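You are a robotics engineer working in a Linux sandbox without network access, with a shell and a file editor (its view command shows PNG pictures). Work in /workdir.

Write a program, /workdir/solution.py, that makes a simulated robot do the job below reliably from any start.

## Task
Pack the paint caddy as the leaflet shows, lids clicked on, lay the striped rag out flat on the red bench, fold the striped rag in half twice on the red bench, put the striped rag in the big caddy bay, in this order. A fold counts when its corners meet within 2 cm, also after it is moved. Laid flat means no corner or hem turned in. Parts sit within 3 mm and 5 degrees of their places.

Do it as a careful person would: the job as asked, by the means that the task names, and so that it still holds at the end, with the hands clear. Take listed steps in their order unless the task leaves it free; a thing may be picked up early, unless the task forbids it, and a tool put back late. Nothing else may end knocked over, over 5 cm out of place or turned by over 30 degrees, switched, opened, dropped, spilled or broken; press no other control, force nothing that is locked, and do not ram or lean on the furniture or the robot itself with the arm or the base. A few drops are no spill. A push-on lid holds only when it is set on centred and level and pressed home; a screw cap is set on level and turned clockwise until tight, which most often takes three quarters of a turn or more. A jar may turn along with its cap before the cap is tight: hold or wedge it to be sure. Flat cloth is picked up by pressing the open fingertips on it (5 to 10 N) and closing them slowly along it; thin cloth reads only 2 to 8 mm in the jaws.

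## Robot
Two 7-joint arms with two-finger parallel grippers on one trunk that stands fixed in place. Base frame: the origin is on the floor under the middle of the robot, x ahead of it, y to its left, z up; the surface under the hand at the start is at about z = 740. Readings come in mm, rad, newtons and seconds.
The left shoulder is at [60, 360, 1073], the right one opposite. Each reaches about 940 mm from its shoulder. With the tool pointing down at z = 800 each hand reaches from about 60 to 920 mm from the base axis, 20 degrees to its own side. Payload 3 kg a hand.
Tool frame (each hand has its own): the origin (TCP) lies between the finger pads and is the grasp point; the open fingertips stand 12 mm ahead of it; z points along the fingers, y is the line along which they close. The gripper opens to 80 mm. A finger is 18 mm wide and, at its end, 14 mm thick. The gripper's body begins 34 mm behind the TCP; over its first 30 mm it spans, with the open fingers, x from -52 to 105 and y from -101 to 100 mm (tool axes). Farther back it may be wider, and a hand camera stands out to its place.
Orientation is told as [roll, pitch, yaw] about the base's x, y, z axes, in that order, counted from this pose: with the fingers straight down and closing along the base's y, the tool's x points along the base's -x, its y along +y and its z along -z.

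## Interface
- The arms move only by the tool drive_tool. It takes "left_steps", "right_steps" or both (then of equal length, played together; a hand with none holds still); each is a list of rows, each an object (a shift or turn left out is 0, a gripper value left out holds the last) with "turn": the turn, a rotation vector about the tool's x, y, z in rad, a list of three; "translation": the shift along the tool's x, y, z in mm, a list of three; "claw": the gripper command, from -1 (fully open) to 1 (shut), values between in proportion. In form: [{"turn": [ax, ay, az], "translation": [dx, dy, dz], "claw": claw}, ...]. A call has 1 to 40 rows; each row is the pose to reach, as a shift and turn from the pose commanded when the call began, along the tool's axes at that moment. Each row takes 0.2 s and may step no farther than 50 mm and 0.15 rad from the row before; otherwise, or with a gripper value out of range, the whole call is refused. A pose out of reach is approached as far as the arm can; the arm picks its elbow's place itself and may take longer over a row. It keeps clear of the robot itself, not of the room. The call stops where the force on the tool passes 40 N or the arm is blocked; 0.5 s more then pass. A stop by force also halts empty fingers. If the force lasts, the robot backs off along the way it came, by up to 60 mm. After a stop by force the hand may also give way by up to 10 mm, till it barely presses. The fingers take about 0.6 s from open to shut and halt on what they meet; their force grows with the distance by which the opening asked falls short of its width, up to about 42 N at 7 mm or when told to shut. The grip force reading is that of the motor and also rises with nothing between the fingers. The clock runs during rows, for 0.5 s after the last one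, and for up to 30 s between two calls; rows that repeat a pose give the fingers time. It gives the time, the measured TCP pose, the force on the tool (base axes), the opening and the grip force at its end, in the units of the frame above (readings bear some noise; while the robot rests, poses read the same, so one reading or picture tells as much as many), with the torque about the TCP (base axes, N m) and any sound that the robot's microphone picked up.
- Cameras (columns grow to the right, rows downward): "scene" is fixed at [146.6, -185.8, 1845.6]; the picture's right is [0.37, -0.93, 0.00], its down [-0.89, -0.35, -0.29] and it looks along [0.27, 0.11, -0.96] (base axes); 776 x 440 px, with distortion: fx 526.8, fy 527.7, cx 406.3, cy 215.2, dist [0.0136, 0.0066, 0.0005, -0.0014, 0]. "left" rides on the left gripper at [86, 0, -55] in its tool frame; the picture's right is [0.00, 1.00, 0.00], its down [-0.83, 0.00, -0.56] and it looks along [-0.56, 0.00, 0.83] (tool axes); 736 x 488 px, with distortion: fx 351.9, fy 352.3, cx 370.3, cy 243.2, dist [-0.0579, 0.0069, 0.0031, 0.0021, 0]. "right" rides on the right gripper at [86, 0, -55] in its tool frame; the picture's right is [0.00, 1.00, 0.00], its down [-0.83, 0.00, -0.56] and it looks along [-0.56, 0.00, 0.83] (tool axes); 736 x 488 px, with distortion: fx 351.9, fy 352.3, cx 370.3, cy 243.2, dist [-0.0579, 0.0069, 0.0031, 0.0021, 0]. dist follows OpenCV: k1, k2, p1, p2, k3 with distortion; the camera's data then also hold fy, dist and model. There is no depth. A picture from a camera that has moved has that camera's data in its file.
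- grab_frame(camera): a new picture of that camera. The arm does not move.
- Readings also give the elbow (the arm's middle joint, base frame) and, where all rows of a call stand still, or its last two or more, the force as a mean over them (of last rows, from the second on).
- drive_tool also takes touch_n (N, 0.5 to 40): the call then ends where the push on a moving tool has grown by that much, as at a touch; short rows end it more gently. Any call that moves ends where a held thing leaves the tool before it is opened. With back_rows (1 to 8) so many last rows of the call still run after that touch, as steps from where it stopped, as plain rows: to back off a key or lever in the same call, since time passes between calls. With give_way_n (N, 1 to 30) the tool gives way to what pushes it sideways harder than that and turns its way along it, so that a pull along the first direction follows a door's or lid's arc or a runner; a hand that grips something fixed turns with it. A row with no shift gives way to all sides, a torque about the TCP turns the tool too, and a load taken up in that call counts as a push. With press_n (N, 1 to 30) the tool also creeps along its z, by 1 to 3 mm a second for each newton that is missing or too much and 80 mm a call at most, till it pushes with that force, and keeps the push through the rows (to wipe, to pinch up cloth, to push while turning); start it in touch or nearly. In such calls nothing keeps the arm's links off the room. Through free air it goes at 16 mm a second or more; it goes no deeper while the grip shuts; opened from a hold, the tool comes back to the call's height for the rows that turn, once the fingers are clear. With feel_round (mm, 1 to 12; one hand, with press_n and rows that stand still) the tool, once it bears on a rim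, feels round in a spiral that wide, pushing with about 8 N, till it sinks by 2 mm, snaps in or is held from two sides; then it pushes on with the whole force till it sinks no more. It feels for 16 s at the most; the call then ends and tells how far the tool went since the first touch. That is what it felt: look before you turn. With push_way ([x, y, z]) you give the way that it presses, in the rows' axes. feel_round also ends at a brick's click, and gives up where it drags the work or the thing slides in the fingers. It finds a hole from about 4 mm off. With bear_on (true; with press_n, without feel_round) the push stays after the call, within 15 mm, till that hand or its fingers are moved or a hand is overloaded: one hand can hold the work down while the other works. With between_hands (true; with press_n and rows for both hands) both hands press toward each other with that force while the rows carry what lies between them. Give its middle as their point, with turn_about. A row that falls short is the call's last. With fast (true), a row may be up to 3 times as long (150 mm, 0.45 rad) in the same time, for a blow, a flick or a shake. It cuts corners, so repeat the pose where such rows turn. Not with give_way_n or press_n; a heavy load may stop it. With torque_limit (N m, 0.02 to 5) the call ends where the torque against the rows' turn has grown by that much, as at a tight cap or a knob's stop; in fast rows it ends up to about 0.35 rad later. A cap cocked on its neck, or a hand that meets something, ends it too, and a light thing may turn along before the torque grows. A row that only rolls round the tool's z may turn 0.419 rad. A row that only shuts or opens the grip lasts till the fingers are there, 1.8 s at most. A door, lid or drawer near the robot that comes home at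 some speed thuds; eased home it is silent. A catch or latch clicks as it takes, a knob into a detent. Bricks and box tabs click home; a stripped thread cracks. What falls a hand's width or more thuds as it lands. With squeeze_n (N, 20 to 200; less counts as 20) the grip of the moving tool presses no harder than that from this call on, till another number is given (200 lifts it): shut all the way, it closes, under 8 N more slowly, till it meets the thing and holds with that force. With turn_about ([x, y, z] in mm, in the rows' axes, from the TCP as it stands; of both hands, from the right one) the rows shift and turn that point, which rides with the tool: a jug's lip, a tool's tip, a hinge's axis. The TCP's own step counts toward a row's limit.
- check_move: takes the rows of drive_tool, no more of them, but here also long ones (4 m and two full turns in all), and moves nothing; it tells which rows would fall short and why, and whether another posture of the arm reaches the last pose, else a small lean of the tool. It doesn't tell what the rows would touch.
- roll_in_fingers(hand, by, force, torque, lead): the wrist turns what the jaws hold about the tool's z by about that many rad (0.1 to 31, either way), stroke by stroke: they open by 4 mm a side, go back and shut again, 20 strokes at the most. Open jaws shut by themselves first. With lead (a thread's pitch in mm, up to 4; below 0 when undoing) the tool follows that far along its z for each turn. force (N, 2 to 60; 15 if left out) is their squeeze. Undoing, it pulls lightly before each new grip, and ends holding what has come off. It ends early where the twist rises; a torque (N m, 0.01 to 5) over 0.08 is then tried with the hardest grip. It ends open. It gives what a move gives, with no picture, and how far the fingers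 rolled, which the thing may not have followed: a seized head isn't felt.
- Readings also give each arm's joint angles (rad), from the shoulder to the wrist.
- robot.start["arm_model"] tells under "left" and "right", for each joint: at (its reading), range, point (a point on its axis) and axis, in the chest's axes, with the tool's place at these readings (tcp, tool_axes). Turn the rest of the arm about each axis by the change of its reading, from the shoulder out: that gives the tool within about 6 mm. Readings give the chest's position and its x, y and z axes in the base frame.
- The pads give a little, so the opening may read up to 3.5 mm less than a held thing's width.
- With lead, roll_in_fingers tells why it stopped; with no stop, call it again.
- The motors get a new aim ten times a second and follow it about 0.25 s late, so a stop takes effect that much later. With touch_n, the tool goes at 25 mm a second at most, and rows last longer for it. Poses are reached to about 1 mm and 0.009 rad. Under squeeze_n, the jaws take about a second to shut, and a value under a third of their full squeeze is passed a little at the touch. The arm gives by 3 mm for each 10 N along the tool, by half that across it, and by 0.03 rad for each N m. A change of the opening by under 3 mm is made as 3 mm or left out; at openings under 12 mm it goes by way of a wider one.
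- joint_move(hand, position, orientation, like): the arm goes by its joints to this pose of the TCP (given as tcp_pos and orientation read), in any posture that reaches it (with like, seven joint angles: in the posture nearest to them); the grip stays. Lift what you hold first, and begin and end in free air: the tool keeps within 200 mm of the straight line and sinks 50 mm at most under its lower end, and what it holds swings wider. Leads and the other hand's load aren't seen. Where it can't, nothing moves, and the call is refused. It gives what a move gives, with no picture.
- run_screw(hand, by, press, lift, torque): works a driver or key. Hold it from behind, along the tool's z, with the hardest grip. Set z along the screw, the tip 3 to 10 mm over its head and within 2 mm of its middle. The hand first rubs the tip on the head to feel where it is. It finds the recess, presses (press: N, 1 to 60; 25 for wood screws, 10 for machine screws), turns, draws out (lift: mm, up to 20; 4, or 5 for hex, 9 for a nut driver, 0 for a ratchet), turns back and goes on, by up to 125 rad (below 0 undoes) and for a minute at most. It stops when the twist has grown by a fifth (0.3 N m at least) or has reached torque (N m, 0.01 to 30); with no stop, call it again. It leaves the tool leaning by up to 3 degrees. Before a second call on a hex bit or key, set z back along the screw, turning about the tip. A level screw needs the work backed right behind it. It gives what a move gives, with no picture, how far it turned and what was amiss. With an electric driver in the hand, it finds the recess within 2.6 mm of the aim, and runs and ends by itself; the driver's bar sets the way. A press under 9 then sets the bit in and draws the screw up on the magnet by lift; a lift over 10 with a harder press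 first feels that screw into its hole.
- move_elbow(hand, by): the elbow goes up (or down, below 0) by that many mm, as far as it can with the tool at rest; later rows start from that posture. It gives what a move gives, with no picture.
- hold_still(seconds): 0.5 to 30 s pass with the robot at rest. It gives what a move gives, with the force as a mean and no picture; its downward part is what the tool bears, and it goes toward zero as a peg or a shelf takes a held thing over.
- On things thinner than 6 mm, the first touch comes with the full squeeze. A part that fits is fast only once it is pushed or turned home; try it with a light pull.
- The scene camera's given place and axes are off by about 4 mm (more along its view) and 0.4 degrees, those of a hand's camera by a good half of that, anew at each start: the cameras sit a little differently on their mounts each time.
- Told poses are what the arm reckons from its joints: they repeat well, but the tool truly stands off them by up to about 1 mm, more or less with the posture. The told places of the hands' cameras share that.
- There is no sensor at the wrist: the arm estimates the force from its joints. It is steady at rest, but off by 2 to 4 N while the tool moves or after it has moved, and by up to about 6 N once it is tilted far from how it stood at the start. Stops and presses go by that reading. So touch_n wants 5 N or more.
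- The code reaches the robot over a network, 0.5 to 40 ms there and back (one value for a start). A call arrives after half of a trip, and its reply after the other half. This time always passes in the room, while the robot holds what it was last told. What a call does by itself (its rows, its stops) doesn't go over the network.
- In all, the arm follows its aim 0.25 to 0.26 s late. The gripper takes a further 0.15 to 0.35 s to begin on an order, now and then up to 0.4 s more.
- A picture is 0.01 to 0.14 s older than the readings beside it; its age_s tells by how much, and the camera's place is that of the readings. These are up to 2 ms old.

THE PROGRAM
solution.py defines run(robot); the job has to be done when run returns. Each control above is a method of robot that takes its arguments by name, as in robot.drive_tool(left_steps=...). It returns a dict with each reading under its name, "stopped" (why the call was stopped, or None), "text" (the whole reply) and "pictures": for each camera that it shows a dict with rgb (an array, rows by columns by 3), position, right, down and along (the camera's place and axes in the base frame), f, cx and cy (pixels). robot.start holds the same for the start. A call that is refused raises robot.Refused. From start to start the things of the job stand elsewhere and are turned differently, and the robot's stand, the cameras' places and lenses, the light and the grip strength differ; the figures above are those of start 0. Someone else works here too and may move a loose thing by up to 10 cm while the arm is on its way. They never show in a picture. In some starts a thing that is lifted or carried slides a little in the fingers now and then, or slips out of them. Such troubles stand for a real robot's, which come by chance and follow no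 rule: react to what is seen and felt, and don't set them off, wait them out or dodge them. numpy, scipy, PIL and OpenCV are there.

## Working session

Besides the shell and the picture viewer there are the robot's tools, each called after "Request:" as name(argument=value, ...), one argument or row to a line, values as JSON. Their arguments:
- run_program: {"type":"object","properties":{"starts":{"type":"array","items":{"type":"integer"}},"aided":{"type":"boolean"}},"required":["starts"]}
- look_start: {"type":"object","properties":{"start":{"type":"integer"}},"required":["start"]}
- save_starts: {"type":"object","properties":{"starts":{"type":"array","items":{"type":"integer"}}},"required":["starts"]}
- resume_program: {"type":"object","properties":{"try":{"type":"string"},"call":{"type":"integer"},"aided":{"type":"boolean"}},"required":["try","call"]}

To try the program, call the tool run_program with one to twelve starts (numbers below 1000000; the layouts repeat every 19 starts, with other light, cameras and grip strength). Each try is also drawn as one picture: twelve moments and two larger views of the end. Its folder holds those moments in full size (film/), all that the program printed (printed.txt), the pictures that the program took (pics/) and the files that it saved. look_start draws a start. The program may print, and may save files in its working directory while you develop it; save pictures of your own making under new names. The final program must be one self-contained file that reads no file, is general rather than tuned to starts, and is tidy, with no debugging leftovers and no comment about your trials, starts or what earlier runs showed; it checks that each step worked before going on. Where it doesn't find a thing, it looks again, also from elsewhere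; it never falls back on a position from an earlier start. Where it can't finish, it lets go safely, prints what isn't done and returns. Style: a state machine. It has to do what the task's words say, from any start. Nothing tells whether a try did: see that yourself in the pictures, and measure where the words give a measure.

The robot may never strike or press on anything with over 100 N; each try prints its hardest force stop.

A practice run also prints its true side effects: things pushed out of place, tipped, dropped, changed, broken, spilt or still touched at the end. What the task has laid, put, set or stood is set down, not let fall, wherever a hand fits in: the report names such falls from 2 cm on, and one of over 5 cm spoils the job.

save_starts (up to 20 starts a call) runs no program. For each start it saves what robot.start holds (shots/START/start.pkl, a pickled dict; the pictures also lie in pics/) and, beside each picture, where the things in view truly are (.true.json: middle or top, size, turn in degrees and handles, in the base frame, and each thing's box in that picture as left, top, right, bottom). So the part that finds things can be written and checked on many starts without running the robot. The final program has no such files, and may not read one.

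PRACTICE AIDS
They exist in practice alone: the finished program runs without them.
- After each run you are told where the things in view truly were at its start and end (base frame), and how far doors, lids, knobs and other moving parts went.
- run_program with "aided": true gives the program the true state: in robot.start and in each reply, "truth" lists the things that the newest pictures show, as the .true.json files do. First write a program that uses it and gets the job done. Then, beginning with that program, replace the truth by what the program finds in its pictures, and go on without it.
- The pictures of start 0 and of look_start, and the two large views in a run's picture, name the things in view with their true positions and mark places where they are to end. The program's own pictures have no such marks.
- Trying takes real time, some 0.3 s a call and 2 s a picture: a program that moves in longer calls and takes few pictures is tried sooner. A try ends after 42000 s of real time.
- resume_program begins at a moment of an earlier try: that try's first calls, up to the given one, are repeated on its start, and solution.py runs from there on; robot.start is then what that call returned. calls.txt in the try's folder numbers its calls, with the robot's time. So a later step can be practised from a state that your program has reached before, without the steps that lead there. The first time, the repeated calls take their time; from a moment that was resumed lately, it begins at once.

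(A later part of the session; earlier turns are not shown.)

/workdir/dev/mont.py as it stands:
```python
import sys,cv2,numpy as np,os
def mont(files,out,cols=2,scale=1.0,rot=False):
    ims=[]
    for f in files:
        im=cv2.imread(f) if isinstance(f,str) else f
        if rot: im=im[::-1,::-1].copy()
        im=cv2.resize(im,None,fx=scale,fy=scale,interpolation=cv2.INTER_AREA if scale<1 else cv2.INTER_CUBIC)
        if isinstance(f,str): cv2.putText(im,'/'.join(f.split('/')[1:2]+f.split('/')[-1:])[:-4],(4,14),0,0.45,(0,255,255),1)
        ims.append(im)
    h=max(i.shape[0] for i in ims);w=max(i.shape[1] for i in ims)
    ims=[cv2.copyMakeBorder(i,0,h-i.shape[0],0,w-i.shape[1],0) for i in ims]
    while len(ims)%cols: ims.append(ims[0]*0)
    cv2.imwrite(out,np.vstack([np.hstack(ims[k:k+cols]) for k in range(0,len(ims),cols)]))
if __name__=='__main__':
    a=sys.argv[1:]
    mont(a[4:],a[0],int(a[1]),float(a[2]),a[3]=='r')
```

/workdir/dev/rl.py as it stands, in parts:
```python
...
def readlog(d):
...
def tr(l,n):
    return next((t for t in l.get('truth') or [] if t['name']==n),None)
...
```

```bash
cd /workdir; sed -n 1,290p parts/40_pack.py
```

```text
# ---------------------------------------------------------------- packing the caddy

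PARTS = [(kind, paint) for kind in SIZES for paint in PAINTS] + [("brush", None)]
GRIP_POINT = {"pot": np.array([0, 0, 16.0]), "lid": np.array([0, 0, 6.5]), "brush": np.array([-22, 0, 7.5])}
GRIP_WIDTH = {"pot": 52.0, "lid": 58.0, "brush": 16.0}
OPEN_WIDTH = {"pot": JAW, "lid": JAW, "brush": 44.0}
LEANS = (0.0, 0.1, -0.1, 0.2, -0.2, 0.3, -0.3, 0.4, -0.4, 0.5)
SPIRAL = [(0, 0), (0, 0), (1.8, 0), (-1.8, 0), (0, 1.8), (0, -1.8), (3.5, 0), (-3.5, 0)]


def title(name):
    return " ".join(word for word in name[::-1] if word)


def tool_for(load, middle, yaw, axis=UP):
    """The tool's pose that brings a held thing's middle to a place, and its axis to a direction."""
    axes = attitude(yaw)
    now = axes @ load.axes[:, 2]
    axes = turned(unit(np.cross(now, axis)) * math.acos(np.clip(now @ axis, -1, 1))) @ axes
    return middle - axes @ load.middle, axes


def on_its_side(kind, paint, middle, yaw):
    return Thing(kind, paint, middle, turned(UP * yaw) @ turned([0, math.pi / 2, 0]))


class Packer:
    """The states that put pots, lids and brush into the caddy, in the leaflet's order."""

    def __init__(self, site):
        self.site, self.arms = site, site.arms
        self.name = self.hand = self.load = None
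        self.surveys = 0
        self.doubtful = set()
        self.tried = []

    # -- finding things

    def spot(self, views, name, middle, reach):
        """A thing that stands as it should, near this place in some pictures."""
        kind, paint = name
        if kind == "brush":
            z = self.site.ground(middle) if reach < 200 else BENCH_Z
            pose, score = find_pattern(views, BRUSH_PATTERN, z + 14, middle, reach)
            return Thing(kind, paint, at(pose, z + 8), turned(UP * pose[2])) if score > 0.45 else None
        best, top, z = None, 0.5 if kind == "pot" else 0.62, BENCH_Z + 0.7 * SIZES[kind][1]
        for view, xy in [(view, xy) for view in views for xy in paint_spots(view, paint, z, middle, reach)]:
            if not self.site.on_bench(xy, -10) or best and norm(best.middle[:2] - xy) < 25:
                continue
            fits, ground = {}, self.site.ground(xy)
            for shape, (_, height) in SIZES.items():
                guess = view.onto(view.project(at(xy, z)), ground + 0.7 * height)[0]
                guess = Thing(shape, paint, at(guess, ground + height / 2))
                whole = [v for v in views if v is view or (v.classes_at(guess.outline()) != HIDDEN).mean() > 0.9]
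                likeness = Likeness(whole, guess, 66, 2.0)
                thing, score = likeness.fit(guess, shifts(8, *LEVEL), 4)
                fits[shape] = score / len(whole), likeness.quality(thing), thing
            score, quality, thing = fits[kind]
            if score >= max(fit[0] for fit in fits.values()) and quality > top:
                best, top = thing, quality
        return best

    def hide_packed(self, view):
        for name in self.site.packed:
            view.hide(self.site.goal(name).outline())
        for x, _ in HOLES.values():
            view.hide(placed(self.site.caddy, [at(xy, CADDY_TOP) for xy in patch(x - 25, x + 25, -48, -26, 2, 2)]))
        return view

    def survey(self):
        site = self.site
        views = site.overview(self.surveys) + site.overview(self.surveys + 1)
        self.surveys += 2
        if not site.find_furniture(views):
            raise Setback("the bench, the caddy or the leaflet is not to be seen")
        wanted = [name for name in PARTS if name not in site.packed]
        site.things = {name: thing for name in wanted if (thing := self.spot(views, name, site.bench, 700))}
        self.doubtful |= set(wanted) - set(site.things)
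        site.map_bench(views)
        if "right" not in site.mounts:
            site.calibrate_camera("right")
        return State.CHOOSE

    def choose(self):
        site = self.site
        left = [name for name in PARTS if name not in site.packed]
        if not left:
            return State.CHECK_CADDY
        step = [name for name in left if name[0] == left[0][0]]

        def order(name):
            if name in self.doubtful:
                return -1.0
            if 0.0 not in self.leans_at_goal(name):
                return 0.0
            return norm(site.things[name].middle - SHOULDER["right"])

        self.name = min(step, key=order)
        return State.SEARCH if self.name in self.doubtful else State.PICK

    def search(self):
        """Find a thing that was dropped or lost from sight, however it lies."""
        site, (kind, paint) = self.site, self.name
        views = [self.hide_packed(view) for view in site.overview(self.surveys)]
        self.surveys += 1
        others = [thing for name, thing in site.things.items() if name != self.name and name not in self.doubtful]
        seeds = []
        for view in views:
            for thing in others:
                view.hide(thing.outline())
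            if kind == "brush":
                pose, score = find_pattern([view], BRUSH_PATTERN, BENCH_Z + 28, site.bench, 700)
                seeds.append((score, pose[:2]))
                continue
            for xy in paint_spots(view, paint, BENCH_Z + 28, site.bench, 700):
                disc = Grid(xy, 32, 2.0).level(BENCH_Z + 28)
                if site.on_bench(xy, -5):
                    seeds.append((np.mean(view.classes_at(disc) == PAINTS[paint]), xy))
        for _, xy in sorted(seeds, key=lambda seed: -seed[0])[:2]:
            hand = min(HANDS, key=lambda h: abs(stretch(h, at(xy, BENCH_Z)) - 380))
            outward = bearing(xy - SHOULDER[hand][:2])
            views = [self.hide_packed(site.look_at(hand, at(xy, BENCH_Z + 28), 290, attitude(outward, pitch, roll)))
                     for pitch, roll in ((0.75, 0.5), (0.75, -0.5), (0.05, 0.0))]
            for view in views:
                for thing in others:
                    view.hide(thing.outline())
            thing = self.brush_as_it_lies(views, xy) if kind == "brush" else self.round_as_it_lies(views, xy)
            if thing:
                site.things[self.name] = thing
                self.doubtful.discard(self.name)
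                goal = site.goal(self.name)
                if kind == "brush" and self.in_slot(thing):
                    return State.TRIM_BRUSH
                if kind == "pot" and norm(thing.middle - goal.middle) < 4 and thing.tilt < 0.1:
                    return self.packed()
                return State.PICK
        raise Setback(f"the {title(self.name)} is not to be seen")

    def round_as_it_lies(self, views, xy):
        kind, paint = self.name
        (radius, height), ground = SIZES[kind], self.site.ground(xy)
        standing = Thing(kind, paint, at(xy, ground + height / 2))
        guesses = [standing] + [on_its_side(kind, paint, at(xy, ground + radius), k * math.pi / 4) for k in range(8)]
        if kind == "pot":
            guesses.append(standing.moved(np.zeros(3), [math.pi, 0, 0]))
        likeness = Likeness(views, standing, 85, 2.5)
        thing, _ = max((likeness.fit(guess, shifts(12, *np.eye(3)) + turns(0.3, *np.eye(3)), 3) for guess in guesses),
                       key=lambda fit: fit[1])
        likeness = Likeness(views, thing, 56, 1.2)
        thing, _ = likeness.fit(thing, shifts(3, *np.eye(3)) + turns(0.08, *np.eye(3)), 3)
        if likeness.quality(thing) < 0.55:
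            return None
        axis = thing.axes[:, 2] * (-1 if kind == "lid" and thing.axes[2, 2] < 0 else 1)
        tilt = math.acos(np.clip(axis[2], -1, 1))
        resting = round(tilt / (math.pi / 2)) * math.pi / 2
        tilt = resting if abs(tilt - resting) < 0.15 else tilt
        return Thing(kind, paint, thing.middle, turned(UP * bearing(axis)) @ turned([0, tilt, 0]))

    @staticmethod
    def brush_as_it_lies(views, xy):
        def score(change):
            trial = thing.moved(change[:3], change[3:])
            return sum(weight * table[view.classes_at(trial.middle + np.column_stack(
                [points, np.full(len(points), 6.0)]) @ trial.axes.T)].mean()
                       for view in views for points, table, weight in BRUSH_PATTERN)

        (pose, _), z = max(((find_pattern(views, BRUSH_PATTERN, z + 6, xy, 60), z)
                            for z in BENCH_Z + np.arange(8, 90, 12)), key=lambda found: found[0][1])
        thing = Thing("brush", None, at(pose, z), turned(UP * pose[2]))
        change, top = climb(score, np.zeros(6), shifts(6, *np.eye(3)) + turns(0.12, UP, thing.axes[:, 1]), 4)
        whole = len(views) * sum(weight for _, _, weight in BRUSH_PATTERN)
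        return thing.moved(change[:3], change[3:]) if top > 0.45 * whole else None

    def in_slot(self, brush):
        goal = self.site.goal(brush.name)
        off = (brush.middle - goal.middle) @ goal.axes
        return abs(off[1]) < 9 and abs(off[2]) < 6 and brush.axes[:, 0] @ goal.axes[:, 0] > 0.985

    # -- planning grips

    def leans_at_goal(self, name):
        """The leans of the right hand with which it can put a thing in its place."""
        goal = self.site.goal(name)
        place = goal.middle + goal.axes @ GRIP_POINT[name[0]]
        leans = [lean for lean in LEANS if all(
            in_reach("right", place + UP * rise, attitude(self.site.caddy[2], lean)) for rise in (0, 40, 90))]
        return [lean for lean in leans if abs(lean - leans[0]) < 0.11]

    def best_grip(self, hand, thing, leans, spare=0.0):
        """The clearest pose in which a hand can take a thing, leaning by one of these angles."""
        points = self.site.obstacles(thing.name)
        points = np.vstack([points[np.linalg.norm((points - thing.middle)[:, :2], axis=1) < 260], np.zeros(3)])
        opening, best, top = OPEN_WIDTH[thing.kind], None, -np.inf
        spins = (0.0,) if thing.kind == "brush" else np.arange(32) * math.pi / 16
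        for lean in leans:
            for spin in spins:
                axes = thing.axes @ attitude(spin, lean)
                place = thing.middle + thing.axes @ (GRIP_POINT[thing.kind] * (abs(lean) < 1))
                rise = self.site.ground(thing.middle) + 2 - lowest_of_hand(place, axes, opening)
                if thing.middle[2] > self.site.ground(thing.middle) and rise > 0:
                    place = place + UP * rise
                if axes[2, 2] > -0.45 or rise > 9 and thing.middle[2] > self.site.ground(thing.middle):
                    continue
                if not (in_reach(hand, place, axes, spare) and in_reach(hand, place + 90 * UP, axes)):
                    continue
                room = clearance(place, axes, opening, points)
                merit = min(room, 12) - 30 * abs(lean) - 3 * abs(angles(hand, place, axes)[0][0])
                merit -= 8 * sum(h == hand and norm(p - place) < 25 and norm(turn_between(a, axes)) < 0.4
                                 for h, p, a in self.tried)
                if merit > top and (room > 0 or thing.tilt < 0.7 or abs(lean) > 1):
                    best, top = (place, axes), merit
        return best

    def plan(self, thing):
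        """Which hand takes a thing and how, and whether it can go straight to its place from there."""
        failures = sum(hand == "right" and norm(place - thing.middle) < 45 for hand, place, _ in self.tried)
        nearer = sorted(HANDS, key=lambda hand: stretch(hand, thing.middle))
        if thing.tilt < 0.7 and thing.middle[1] < 260 and (failures < 2 or nearer[0] == "right"):
            grip = self.best_grip("right", thing, self.leans_at_goal(thing.name), 15)
            if grip:
                return "right", grip, True
        reverse = Thing(thing.kind, thing.paint, thing.middle - 44 * thing.axes[:, 0], thing.axes @ turned(UP * math.pi))
        ways = [(thing, LEANS), (thing, (-0.55, -0.65)), (thing, (-1.57, -1.3, -1.1, -2.1, -2.5, -2.6))]
        for shape, leans in [(thing, LEANS), (reverse, LEANS)] if thing.kind == "brush" else ways:
            for hand in nearer:
                grip = self.best_grip(hand, shape, leans)
                if grip and (grip[1][2, 2] < -0.9 or self.arms.allows(hand, self.site.way(hand, *grip))):
                    return hand, grip, False
        raise Setback(f"the {title(thing.name)} is out of reach")

    # -- taking and carrying

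    def pick(self):
        site, arms, name = self.site, self.arms, self.name
        kind = name[0]
        for _ in range(5):
            thing = site.things[name]
            hand, (place, axes), direct = self.plan(thing)
            rise = thing.outline()[:, 2].max() + 16 + TIP - place[2] + (45 if kind == "brush" else 0)
            self.tried.append((hand, place, axes))
            site.go(hand, place + UP * rise, axes, opening=OPEN_WIDTH[kind])
            seen = self.see_again(hand, thing)
            if seen is None:
                self.tried.pop()
                self.look_around(hand, thing)
                continue
            site.things[name] = seen
            turn = seen.axes @ thing.axes.T
            place, axes = seen.middle + turn @ (place - thing.middle), turn @ axes
            arms.move(hand, at(place, seen.outline()[:, 2].max() + 4 + TIP), axes)
            if arms.move(hand, place, touch_n=9) and arms.place(hand)[2] > place[2] + 4:
                raise Setback(f"the fingers met something on their way to the {title(name)}")
            if not self.between_fingers(hand, seen):
                self.look_around(hand, seen)
                continue
            arms.jaws([hand], [GRIP_WIDTH[kind] + 4, max(GRIP_WIDTH[kind] - 10, 0)])
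            self.hand, self.load = hand, seen.held(*arms.pose(hand))
            self.load.middle[1] -= (self.load.middle + self.load.axes @ GRIP_POINT[kind])[1]
            self.check_grip()
            self.tried.pop()
            del site.things[name]
            return {"pot": State.SEAT_POT, "lid": State.FIT_LID, "brush": State.LAY_BRUSH}[kind] if direct else State.SET_DOWN
        raise Setback(f"the {title(name)} was not where it had been seen")

    def see_again(self, hand, thing):
        """The thing as a close picture shows it, if it still lies about where it did."""
        view = self.site.look(hand)
        if thing.kind == "brush":
            z, yaw = thing.middle[2], bearing(thing.axes[:, 0])
            pose, score = match_pattern([view], BRUSH_PATTERN, z + 6, thing.middle, 12,
                                        yaw + np.radians(np.arange(-5, 5.1, 0.5)), 1.0)
            if thing.tilt > 0.06:
                return thing if score > 0.2 else None
            pose, _, agreement = fit_edges(view, pose, BRUSH_EDGES + [0, 0, z, 0, 0])
            seen = Thing("brush", None, at(pose, z), turned(UP * pose[2]))
            return seen if score > 0.45 and agreement > 0.6 and norm(seen.middle - thing.middle) < 11 else None
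        likeness = Likeness([view], thing, 62, 1.6)
        seen, _ = likeness.fit(thing, shifts(4, *LEVEL), 2)
        seen, agreement = seen.snapped(view, shifts(1, *LEVEL))
        sure = likeness.quality(seen) > 0.45 and agreement > 0.35
        return seen if sure and norm(seen.middle - thing.middle) < 14 else None

    def between_fingers(self, hand, thing):
        view = self.site.look(hand)
        if thing.kind == "brush":
            handle = thing.middle + np.outer(np.linspace(-70, -10, 12), thing.axes[:, 0]) + 5 * UP
            ferrule = view.classes_at(thing.middle + np.outer([29, 32, 35], thing.axes[:, 0]) + 7 * UP)
            return (view.classes_at(handle) == RED).mean() > 0.4 or (ferrule == WHITE).any() or fit_edges(
```

```bash
cd /workdir; sed -n 290,570p parts/40_pack.py
```

```text
            return (view.classes_at(handle) == RED).mean() > 0.4 or (ferrule == WHITE).any() or fit_edges(
                view, np.array([*thing.middle[:2], bearing(thing.axes[:, 0])]),
                BRUSH_EDGES + [0, 0, thing.middle[2], 0, 0])[1][1] > 10
        seen, agreement = thing.snapped(view, shifts(1, *LEVEL))
        return agreement > 0.3 and norm(seen.middle - thing.middle) < 4.5

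    def look_around(self, hand, thing):
        """Rise and look for a thing that is no longer where it was."""
        outward = bearing(thing.middle - SHOULDER[hand])
        view = self.site.look_at(hand, thing.middle + at(40 * heading(outward), 0), 370, attitude(outward, 0.2))
        seen = self.spot([self.hide_packed(view)], thing.name, thing.middle, 150)
        if seen is None:
            raise Setback(f"the {title(thing.name)} is no longer where it was")
        self.site.things[thing.name] = seen

    def holding(self):
        return self.load is not None and -5 < self.arms.width(self.hand) - GRIP_WIDTH[self.load.kind] < 5

    def check_grip(self):
        if not self.holding():
            raise Setback(f"the {title(self.name)} is not in the fingers")

    def see_load(self, view):
        """Note from a picture how a pot or lid sits in the fingers; it may have slid."""
        self.check_grip()
        place, axes = self.arms.pose(self.hand)
        thing = self.load.carried(place, axes)
        if thing.kind == "brush":
            return thing
        freedoms = shifts(1, *axes.T) + turns(0.02, axes[:, 1])
        seen, agreement = thing.snapped(view, freedoms)
        if agreement < 0.7:
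            steps = shifts(4, axes[:, 0], axes[:, 2], view.axes[2]) + turns(0.1, axes[:, 1])
            rough, _ = Likeness([view], thing, 62, 1.5).fit(thing, steps, 3)
            guesses = [rough] + [thing.moved(*np.split(sign * 1.5 * step, 2)) for step in steps for sign in (-1, 1)]
            seen, agreement = max([(seen, agreement)] + [guess.snapped(view, freedoms) for guess in guesses],
                                  key=lambda fit: fit[1])
        level, level_agreement = thing.snapped(view, shifts(1, *LEVEL))
        if level_agreement > agreement - 0.08:
            seen, agreement = level, level_agreement
        if agreement > 0.45:
            self.load = seen.held(place, axes)
        return self.load.carried(place, axes)

    def release(self, rise):
        place = self.arms.aim[self.hand][0]
        self.arms.jaws([self.hand], [min(self.arms.width(self.hand) + (8 if self.name[0] == "brush" else 20), JAW)])
        self.load = None
        self.arms.move(self.hand, place + UP * rise)

    def resting_poses(self):
        """Free places on the bench, the best first, where the held thing can be put for its next grip."""
        site, hand, load = self.site, self.hand, self.load
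        grid, kind = site.grid, load.kind
        free = site.bare.copy()
        if hand == "left":
            seen = site.look("right").classes_at(grid.level(BENCH_Z))
            in_sight = ndimage.distance_transform_edt(ndimage.binary_closing(np.isin(seen, BARE))) * grid.cell
        else:
            in_sight = np.zeros(free.shape)
        for thing in site.things.values():
            free[tuple(np.round((thing.outline()[:, :2] - grid.origin) / grid.cell).astype(int).T)] = False
        room = ndimage.distance_transform_edt(free & (site.beside_caddy(grid.xy) > 6)) * grid.cell
        spans = {h: stretch(h, grid.level(BENCH_Z + 20)) for h in HANDS}
        merit = np.minimum(room, 140 if kind == "brush" else 77) + 0.4 * np.minimum(in_sight, 40) - 0.05 * abs(spans["right"] - 450)
        for _, place, _ in self.tried:
            merit -= 30 * (np.linalg.norm(grid.xy - place[:2], axis=2) < 50)
        merit[(room < 42) | (spans[hand] > WRIST_FAR + 30) | (site.beside_leaflet(grid.xy) < 110)] = -np.inf
        upright = load.axes[2, 2] < -0.7
        while merit.max() > -np.inf:
            xy = grid.xy[np.unravel_index(merit.argmax(), merit.shape)]
            merit[np.linalg.norm(grid.xy - xy, axis=2) < 25] = -np.inf
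            for yaw in (0.0, -0.6, 0.6, -1.2, 1.2, -1.8, 1.8, -2.4, 2.4, 3.1):
                if upright:
                    height = BRUSH_THICK if kind == "brush" else SIZES[kind][1]
                    place, axes = tool_for(load, at(xy, BENCH_Z + height / 2), yaw)
                else:
                    axis = unit(at(attitude(yaw) @ load.axes[:, 2], 0))
                    place, axes = tool_for(load, at(xy, BENCH_Z + SIZES[kind][0]), yaw, axis)
                thing = load.carried(place, axes)
                if not (in_reach(hand, place, axes, 10) and in_reach(hand, place + 90 * UP, axes)
                        and grid.read(room, thing.outline()).min() > 10
                        and clearance(place, axes, OPEN_WIDTH[kind], site.obstacles()) > 6):
                    continue
                if upright:
                    if xy[1] < 250 and self.best_grip("right", thing, self.leans_at_goal(thing.name), 25):
                        yield place, axes
                    if kind != "brush":
                        break
                elif any(stretch(h, thing.middle) < 520 and thing.axes[:2, 2] @ unit(xy - SHOULDER[h][:2]) > 0.85
                         and self.best_grip(h, thing, (-0.55,), 25) for h in HANDS):
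                    yield place, axes

    def set_down(self):
        """Put the held thing on the bench, where it can be gripped as its place in the caddy needs."""
        site, arms, hand = self.site, self.arms, self.hand
        for place, axes in self.resting_poses():
            self.tried.append((hand, place, axes))
            aim = self.load.carried(place, axes)
            site.go(hand, place + 22 * UP, axes, self.load)
            self.see_load(site.look(hand))
            place, axes = tool_for(self.load, aim.middle, bearing(axes[:, 1]) - math.pi / 2, aim.axes[:, 2])
            if norm(turn_between(axes, arms.aim[hand][1])) > 0.03:
                arms.move(hand, place + 15 * UP, axes)
            touched = arms.move(hand, at(arms.aim[hand][0], place[2] - 12), speed=15, touch_n=6)
            if touched and arms.place(hand)[2] < place[2] + 5:
                self.tried.pop()
                site.things[self.name] = aim
                self.release(aim.outline()[:, 2].max() + 15 + TIP - arms.place(hand)[2])
                return State.PICK
            raise Setback(f"the {title(self.name)} did not come to rest on the bench")
        raise Setback(f"there is no room to set the {title(self.name)} down")

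    # -- putting things in their places

    def bring_over(self, rise, offset=(0, 0)):
        """Hold the thing this high over its place, as a close picture shows both; gives the pose that seats it."""
        site, arms = self.site, self.arms

        def seat():
            goal = site.goal(self.name)
            skew = bearing(FINGERS_DOWN @ self.load.axes[:, 0]) if self.name[0] == "brush" else 0.0
            return tool_for(self.load, goal.middle + goal.axes @ at(offset, 0), site.caddy[2] - skew)

        unmoved = False
        for _ in range(4):
            place, axes = seat()
            if norm((place - arms.aim["right"][0])[:2]) > 8:
                site.go("right", place + UP * rise, axes, self.load)
            else:
                arms.travel({"right": [(at(arms.aim["right"][0], place[2] + rise), axes), (place + UP * rise, axes)]})
            view = site.look("right")
            if site.confirm_caddy(view, self.see_load(view)) or unmoved:
                return seat()
            unmoved = self.find_caddy_again() < 2.5
        raise Setback("the caddy is not where it had been seen")

    def find_caddy_again(self):
        """Rise over the big bay to see the whole caddy; tells how far it has moved."""
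        site, before = self.site, self.site.caddy
        place = at(placed(before, (-20, 70)), BENCH_Z + 330)
        place[0] = np.clip(place[0] + 40, 450, 640)
        self.arms.travel({"right": self.arms.route("right", place, self.arms.aim["right"][1], BENCH_Z + 170)})
        view = site.look("right")
        if self.load:
            view.hide(self.load.carried(*self.arms.pose("right")).outline())
        for name in site.packed:
            view.hide(site.goal(name).outline())
        pose, score = find_pattern([view], CADDY_PATTERN, CADDY_TOP, before, 160)
        if score < 0.3:
            raise Setback("the caddy is not to be seen")
        pose = fit_edges(view, pose, CADDY_EDGES)[0]
        moved = norm((pose - before) * (1, 1, 150))
        if moved > 2.5:
            site.caddy = pose
        return moved

    def lower(self, place, axes, start, touch):
        """Line up over a pose and go down till something is felt; tells how far above the pose that was."""
        arms = self.arms
        for height in (start + 2, start):
            here, aim = arms.place("right"), arms.aim["right"][0]
            if height > start or norm((place - here)[:2]) > 0.7:
                arms.move("right", at(aim + place - here, place[2] + height), axes)
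        arms.move("right", at(arms.aim["right"][0], place[2] - 8), touch_n=touch)
        self.check_grip()
        return arms.place("right")[2] - place[2]

    def seat_pot(self):
        for attempt, offset in enumerate(SPIRAL):
            if attempt == 2:
                self.find_caddy_again()
            place, axes = self.bring_over(44, offset)
            if self.lower(place, axes, 35, 8) < 6:
                self.release(60)
                if not self.is_in_place(self.site.look("right"), self.name):
                    self.doubtful.add(self.name)
                    raise Setback(f"the {title(self.name)} does not show in its hole")
                return self.packed()
        raise Setback(f"the {title(self.name)} does not go into its hole")

    def fit_lid(self):
        arms = self.arms
        arms.heard = ""
        for attempt, offset in enumerate(SPIRAL):
            if attempt == 2:
                self.find_caddy_again()
            place, axes = self.bring_over(24, offset)
            above = self.lower(place, axes, 16, 6)
            if above < -6:
                raise Setback(f"there is no pot under the {title(self.name)}")
            for force in (16, 30) if above < 6.5 else ():
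                if not self.clicked():
                    arms.jaws(["right"], [None] * 3, press_n=force)
            if self.clicked():
                state = self.packed()
                self.release(40)
                return state
        raise Setback(f"the {title(self.name)} does not click on")

    def clicked(self):
        return "snap" in self.arms.heard or "click" in self.arms.heard

    def lay_brush(self):
        """The fingers are wider than the slot, so they let go with their tips at its rim."""
        place, axes = self.bring_over(38)
        rim = CADDY_TOP + 0.5 - lowest_of_hand(place, axes, GRIP_WIDTH["brush"])
        self.lower(place + UP * (rim + 8), axes, 2, 6)
        self.release(50)
        return State.TRIM_BRUSH

    def trim_brush(self):
        """Measure how the brush lies in its slot, and slide it to its place under a fingertip."""
        site, arms = self.site, self.arms
        site.things.pop(self.name, None)
        self.doubtful.add(self.name)
        for _ in range(6):
            goal = site.goal(self.name)
            view = site.look_at("right", goal.middle + goal.axes @ (25, 15, 0), 270, attitude(site.caddy[2], 0.5))
            if not site.confirm_caddy(view):
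                self.find_caddy_again()
                continue
            pose, score = match_pattern([view], BRUSH_PATTERN, goal.middle[2] + 6, goal.middle, 36,
                                        site.caddy[2] + np.radians(np.arange(-8, 8.1, 0.5)), 1.0)
            pose, _, agreement = fit_edges(view, pose, BRUSH_EDGES + [0, 0, goal.middle[2], 0, 0])
            off, skew = within(site.caddy, pose[:2]) - SLOT_MIDDLE, wrap(pose[2] - site.caddy[2])
            if score < 0.6 or agreement < 0.4 or abs(off[1]) > 9:
                raise Setback("the brush does not lie in its slot")
            if norm(off) < 1.9 and abs(skew) < math.radians(2.5):
                return self.packed()
            lengthwise = abs(off[0]) > max(abs(off[1]), 40 * abs(skew))
            spot = 42.0 if lengthwise or abs(off[1] + 42 * skew) > 0.6 * abs(off[1] - 68 * skew) else -68.0
            shift = goal.axes @ ((-off[0], 0, 0) if lengthwise else (0, -off[1] - spot * skew, 0))
            axes = attitude(site.caddy[2], self.leans_at_goal(("lid", "green" if spot < 0 else "yellow"))[0])
            place = at(placed(pose, (spot, 0)), CADDY_TOP) - TIP * axes[:, 2]
            site.go("right", place + 14 * UP, axes, opening=0)
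            arms.move("right", place - 8 * UP, touch_n=5)
            arms.move("right", arms.aim["right"][0] + shift + 0.4 * unit(shift), speed=10, press_n=5)
            arms.move("right", arms.aim["right"][0] + 50 * UP)
        raise Setback("the brush does not come to its place")

    def is_in_place(self, view, name):
        goal = self.site.goal(name)
        seen, agreement = goal.snapped(view, shifts(1, *LEVEL), CADDY_TOP + 2)
        return agreement > 0.35 and norm(seen.middle - goal.middle) < 3.5

    def packed(self):
        self.site.packed.add(self.name)
        self.site.things.pop(self.name, None)
        self.doubtful.discard(self.name)
        self.tried.clear()
        return State.CHOOSE

    def check_caddy(self):
        site = self.site
        view = site.look_at("right", at(placed(site.caddy, (30, -60)), CADDY_TOP), 340, attitude(site.caddy[2], 0.45))
        if not site.confirm_caddy(view):
            raise Setback("the caddy has moved")
        amiss = {("lid", paint) for paint in PAINTS if not self.is_in_place(view, ("lid", paint))}
        if amiss:
            raise Setback("not seen in place: " + ", ".join(map(title, amiss)))
        return State.READ_RAG

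    def recover(self):
        """After a setback: put down what is still held, else rise clear and look at everything anew."""
        if self.holding():
            self.arms.move(self.hand, self.arms.aim[self.hand][0] + 25 * UP)
            return State.SET_DOWN
        if self.load is not None:
            self.doubtful.add(self.name)
            self.load = None
        self.site.retreat()
        return State.SURVEY
```

```bash
cd /workdir; ls runs/011_start9 runs/011_start9/pics runs/011_start9/film; grep RAG runs/011_start9/printed.txt | cut -c1-250; grep RAG runs/012_start9/printed.txt | cut -c1-250; python3 - <<'E'
import sys; sys.path.insert(0,'dev')
from rl import *
L=readlog('runs/011_start9')
print(tr(L[-1],'striped rag'))
E
```

```text
runs/011_start9:
calls.txt
film
film.png
log.pkl
pics
printed.txt
solution.py

runs/011_start9/film:
00_360s.png
01_364s.png
02_364s.png
03_384s.png
04_384s.png
05_408s.png
06_408s.png
07_430s.png
08_430s.png
09_438s.png
10_438s.png
11_451s.png

runs/011_start9/pics:
329_scene.json
329_scene.png
331_left.json
331_left.png
336_right.json
336_right.png
339_left.json
339_left.png
340_right.json
340_right.png
343_right.json
343_right.png
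347_right.json
347_right.png
349_left.json
349_left.png
355_left.json
355_left.png
357_left.json
357_left.png
360_left.json
360_left.png
365_left.json
365_left.png
372_right.json
372_right.png
374_right.json
374_right.png
375_scene.json
375_scene.png
377_right.json
377_right.png
379_right.json
379_right.png
383_right.json
383_right.png
RAG flat [[757, -99, 741], [472, -90, 754], [477, 335, 741], [760, 319, 742]] [[477, 335, 741], [472, -90, 754], [757, -99, 741], [760, 319, 742]] 754.0 0.97
RAG pinched [[743, -94, 746], [486, -89, 754], [501, 341, 741], [745, 317, 741]] {'lies_open': 0.92}
RAG mid [[584, -87, 831], [489, -86, 754], [498, 341, 741], [596, 332, 829]] {'lies_open': 0.52}
RAG mid [[584, -87, 831], [489, -86, 754], [498, 341, 741], [596, 332, 830]] {'lies_open': 0.52}
RAG open [[538, -75, 755], [483, -85, 752], [499, 340, 741], [522, 327, 765]] {'lies_open': 0.48}
RAG wiped [[471, -78, 755], [482, -88, 745], [497, 340, 741], [496, 331, 760]] {'lies_open': 0.49}
RAG folded [[471, -78, 755], [482, -88, 745], [497, 340, 741], [496, 331, 760]] [[471, -78, 755], [611, -99, 742], [631, 333, 756], [497, 340, 741]] 760.0 0.49
RAG pinched [[471, -66, 755], [483, -76, 747], [504, 339, 741], [513, 331, 775]] {'lies_open': 0.48}
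RAG mid [[471, -66, 755], [483, -76, 747], [492, 83, 874], [504, 61, 903]] {'lies_open': 0.26}
RAG open [[473, -69, 755], [484, -78, 745], [490, -59, 772], [481, -75, 746]] {'lies_open': 0.26}
RAG twice [[471, -70, 753], [484, -78, 745], [487, -67, 767], [480, -76, 746]] [[471, -70, 753], [612, -85, 742], [629, 130, 743], [482, 137, 744]] 769.0 0.26
RAG pinched [[486, -81, 750], [488, -92, 747], [505, -74, 783], [498, -85, 745]] {'lies_open': 0.24}
RAG hung [[485, -20, 995], [613, -11, 840], [502, 4, 1049], [502, -27, 1011]] {'lies_open': 0.08}
RAG dipped [[596, -218, 942], [598, -339, 786], [619, -235, 1001], [586, -237, 960]] {'lies_open': 0.08}
RAG laid [[401, -216, 751], [552, -347, 747], [413, -244, 803], [394, -236, 756]] {'lies_open': 0.24}
RAG bay [[400, -208, 750], [552, -347, 747], [383, -219, 764], [380, -215, 747]] [[380, -215, 747], [392, -349, 747], [595, -345, 753], [603, -204, 748]] 775.0 0.26
RAG flat [[757, -99, 741], [472, -90, 754], [477, 335, 741], [760, 319, 742]] {'lies_open': 0.97}
RAG pinched [[740, -100, 741], [494, -91, 753], [497, 337, 741], [745, 321, 742]] {'lies_open': 0.87}
RAG hung [[618, -97, 772], [604, -92, 774], [621, 333, 771], [621, 325, 771]] {'lies_open': 0.1}
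RAG laid [[603, -102, 741], [589, -86, 741], [604, 332, 748], [613, 323, 743]] {'lies_open': 0.49}
RAG folded [[603, -102, 741], [589, -86, 741], [604, 332, 748], [613, 323, 743]] [[468, 328, 753], [462, -100, 751], [603, -102, 741], [604, 332, 748]] 753.0 0.51
RAG pinched [[609, -81, 741], [590, -76, 741], [605, 322, 747], [615, 307, 746]] {'lies_open': 0.47}
RAG hung [[604, 110, 778], [509, 75, 741], [549, 184, 745], [599, 133, 774]] {'lies_open': 0.1}
RAG laid [[594, 107, 744], [504, 67, 741], [504, 181, 744], [607, 112, 744]] {'lies_open': 0.26}
RAG twice [[594, 107, 744], [504, 67, 741], [504, 182, 745], [607, 112, 743]] [[484, 176, 753], [510, -86, 751], [613, -103, 749], [607, 112, 743]] 779.0 0.27
RAG pinched [[597, 84, 744], [504, 61, 741], [484, 170, 741], [611, 86, 743]] {'lies_open': 0.28}
RAG hung [[597, 84, 744], [504, 61, 741], [484, 170, 741], [612, 86, 743]] {'lies_open': 0.28}
RAG dipped [[597, 84, 744], [504, 61, 741], [484, 170, 741], [612, 86, 743]] {'lies_open': 0.28}
RAG laid [[597, 84, 744], [504, 61, 741], [484, 170, 741], [612, 86, 743]] {'lies_open': 0.28}
RAG bay [[597, 84, 744], [504, 61, 741], [484, 170, 741], [612, 86, 743]] [[484, 170, 741], [510, -107, 752], [611, -128, 742], [612, 86, 743]] 775.0 0.28
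{'name': 'striped rag', 'centre': [496.0, -277.0, 754.0], 'corners': [[380.0, -215.0, 747.0], [392.0, -349.0, 747.0], [595.0, -345.0, 753.0], [603.0, -204.0, 748.0]], 'top_z': 775.0, 'own_corners': [[400.0, -208.0, 750.0], [552.0, -347.0, 747.0], [383.0, -219.0, 764.0], [380.0, -215.0, 747.0]], 'lies_open': 0.26}
```

```bash
cd /workdir; python3 dev/mont.py view/a.png 3 0.7 r runs/011_start9/pics/{331_left,343_right,349_left,355_left,360_left,365_left,372_right,374_right,383_right}.png; python3 dev/mont.py view/b.png 3 0.7 r $(ls runs/012_start9/pics/*.png | grep -v scene | sort -t/ -k4 -n | head -9); cat runs/011_start9/solution.py | tail -70 | head -58
```

```text
def top_view(site, hand='left', xy=(560, 170), tag='', distance=400):
    site.look_at(hand, at(xy, 740), distance, attitude(0, 0.35))
    t = site.robot.truth['striped rag']; c = np.array(t['own_corners'], float)
    print('RAG', tag, c.astype(int).tolist(), np.array(t['corners']).astype(int).tolist(), t['top_z'], t['lies_open'])
    return c
def arc(a, b, height, n=10):
    a, b = np.array(a, float), np.array(b, float)
    return [a + (b - a) * s + UP * height * math.sin(math.pi * s) for s in np.arange(1, n + 1) / n]
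def taut(site, most=60, back=6):
    arms = site.arms
    way = unit(at(arms.aim['left'][0] - arms.aim['right'][0], 0))
    felt = arms.travel({h: [(arms.aim[h][0] + SIDE[h] * way * most / 2, arms.aim[h][1])] for h in HANDS}, speed=12, touch_n=5)
    print('TAUT', felt, norm(arms.place('left') - arms.place('right')))
    return norm(arms.place('left') - arms.place('right')) - back
def pair(site, mid_y, gap, path, speed=150, axes=None):
    arms = site.arms
    arms.travel({h: [(np.array([x, mid_y + SIDE[h] * gap / 2, z]), axes[h] if axes else arms.aim[h][1]) for x, z in path] for h in HANDS}, speed=speed)
def run(robot):
    site = dev_site(robot); arms = site.arms
    c = top_view(site, 'left', (640, 110), 'flat')
    far, near = {'left': 3, 'right': 0}, {'left': 2, 'right': 1}
    pinch(site, {h: (c[far[h]][:2] + (-16, -14 * SIDE[h]), attitude(-SIDE[h] * math.pi / 2)) for h in HANDS})
    c = corners(site, 'pinched', 'right')
    start = {h: arms.aim[h][0] for h in HANDS}
    path = lambda c, h: arc(start[h], at(c[near[h]][:2] + (31, -14 * SIDE[h]), 762), 105)
    to(site, speed=120, **{h: path(c, h)[:7] for h in HANDS})
    corners(site, 'mid', 'left'); c = corners(site, 'mid', 'right')
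    to(site, speed=120, **{h: path(c, h)[7:] for h in HANDS})
    arms.jaws(HANDS, [40])
    corners(site, 'open', 'right')
    to(site, speed=50, **{h: [at(arms.aim[h][0], 759), at(arms.aim[h][0] - (48, 0, 0), 758)] for h in HANDS})
    arms.jaws(HANDS, [40] * 3, press_n=6)
    to(site, **{h: [arms.aim[h][0] + UP * 100] for h in HANDS})
    corners(site, 'wiped', 'right')
    c = top_view(site, 'left', (570, 110), 'folded', 330)
    pinch(site, {'left': (c[2][:2] + (50, -20), attitude(0))}, opening=46)
    c = corners(site, 'pinched', 'left')
    start = arms.aim['left'][0]
    path = lambda c: arc(start, at(c[1][:2] + (50, 36), 768), 160)
    to(site, speed=120, left=path(c)[:7])
    c = corners(site, 'mid', 'left')
    to(site, speed=120, left=path(c)[7:])
    arms.jaws(['left'], [50])
    corners(site, 'open', 'left')
    to(site, speed=50, left=[at(arms.aim['left'][0], 765), at(arms.aim['left'][0] - (0, 58, 0), 763)])
    arms.jaws(['left'], [50] * 3, press_n=6)
    to(site, left=[arms.aim['left'][0] + UP * 100])
    c = top_view(site, 'left', (560, 10), 'twice', 260)
    site.go('right', at(c[1][:2] + (55, 24), 800), attitude(0))
    pinch(site, {'right': (c[1][:2] + (55, 24), attitude(0))}, opening=56, z=764)
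    corners(site, 'pinched', 'right')
    p = arms.aim['right'][0]
    to(site, speed=120, right=[p + (0, 30, 120), p + (0, 60, 270)])
    top_view_pose = site.look('right')
    corners(site, 'hung', 'scene')
    to(site, speed=150, right=[((630, -268, 1030), attitude(-math.pi / 2)), ((620, -268, 975), attitude(-math.pi / 2))])
    corners(site, 'dipped', 'right')
    to(site, speed=100, right=[(570, -268, 935), (450, -268, 810), (428, -268, 774)])
```

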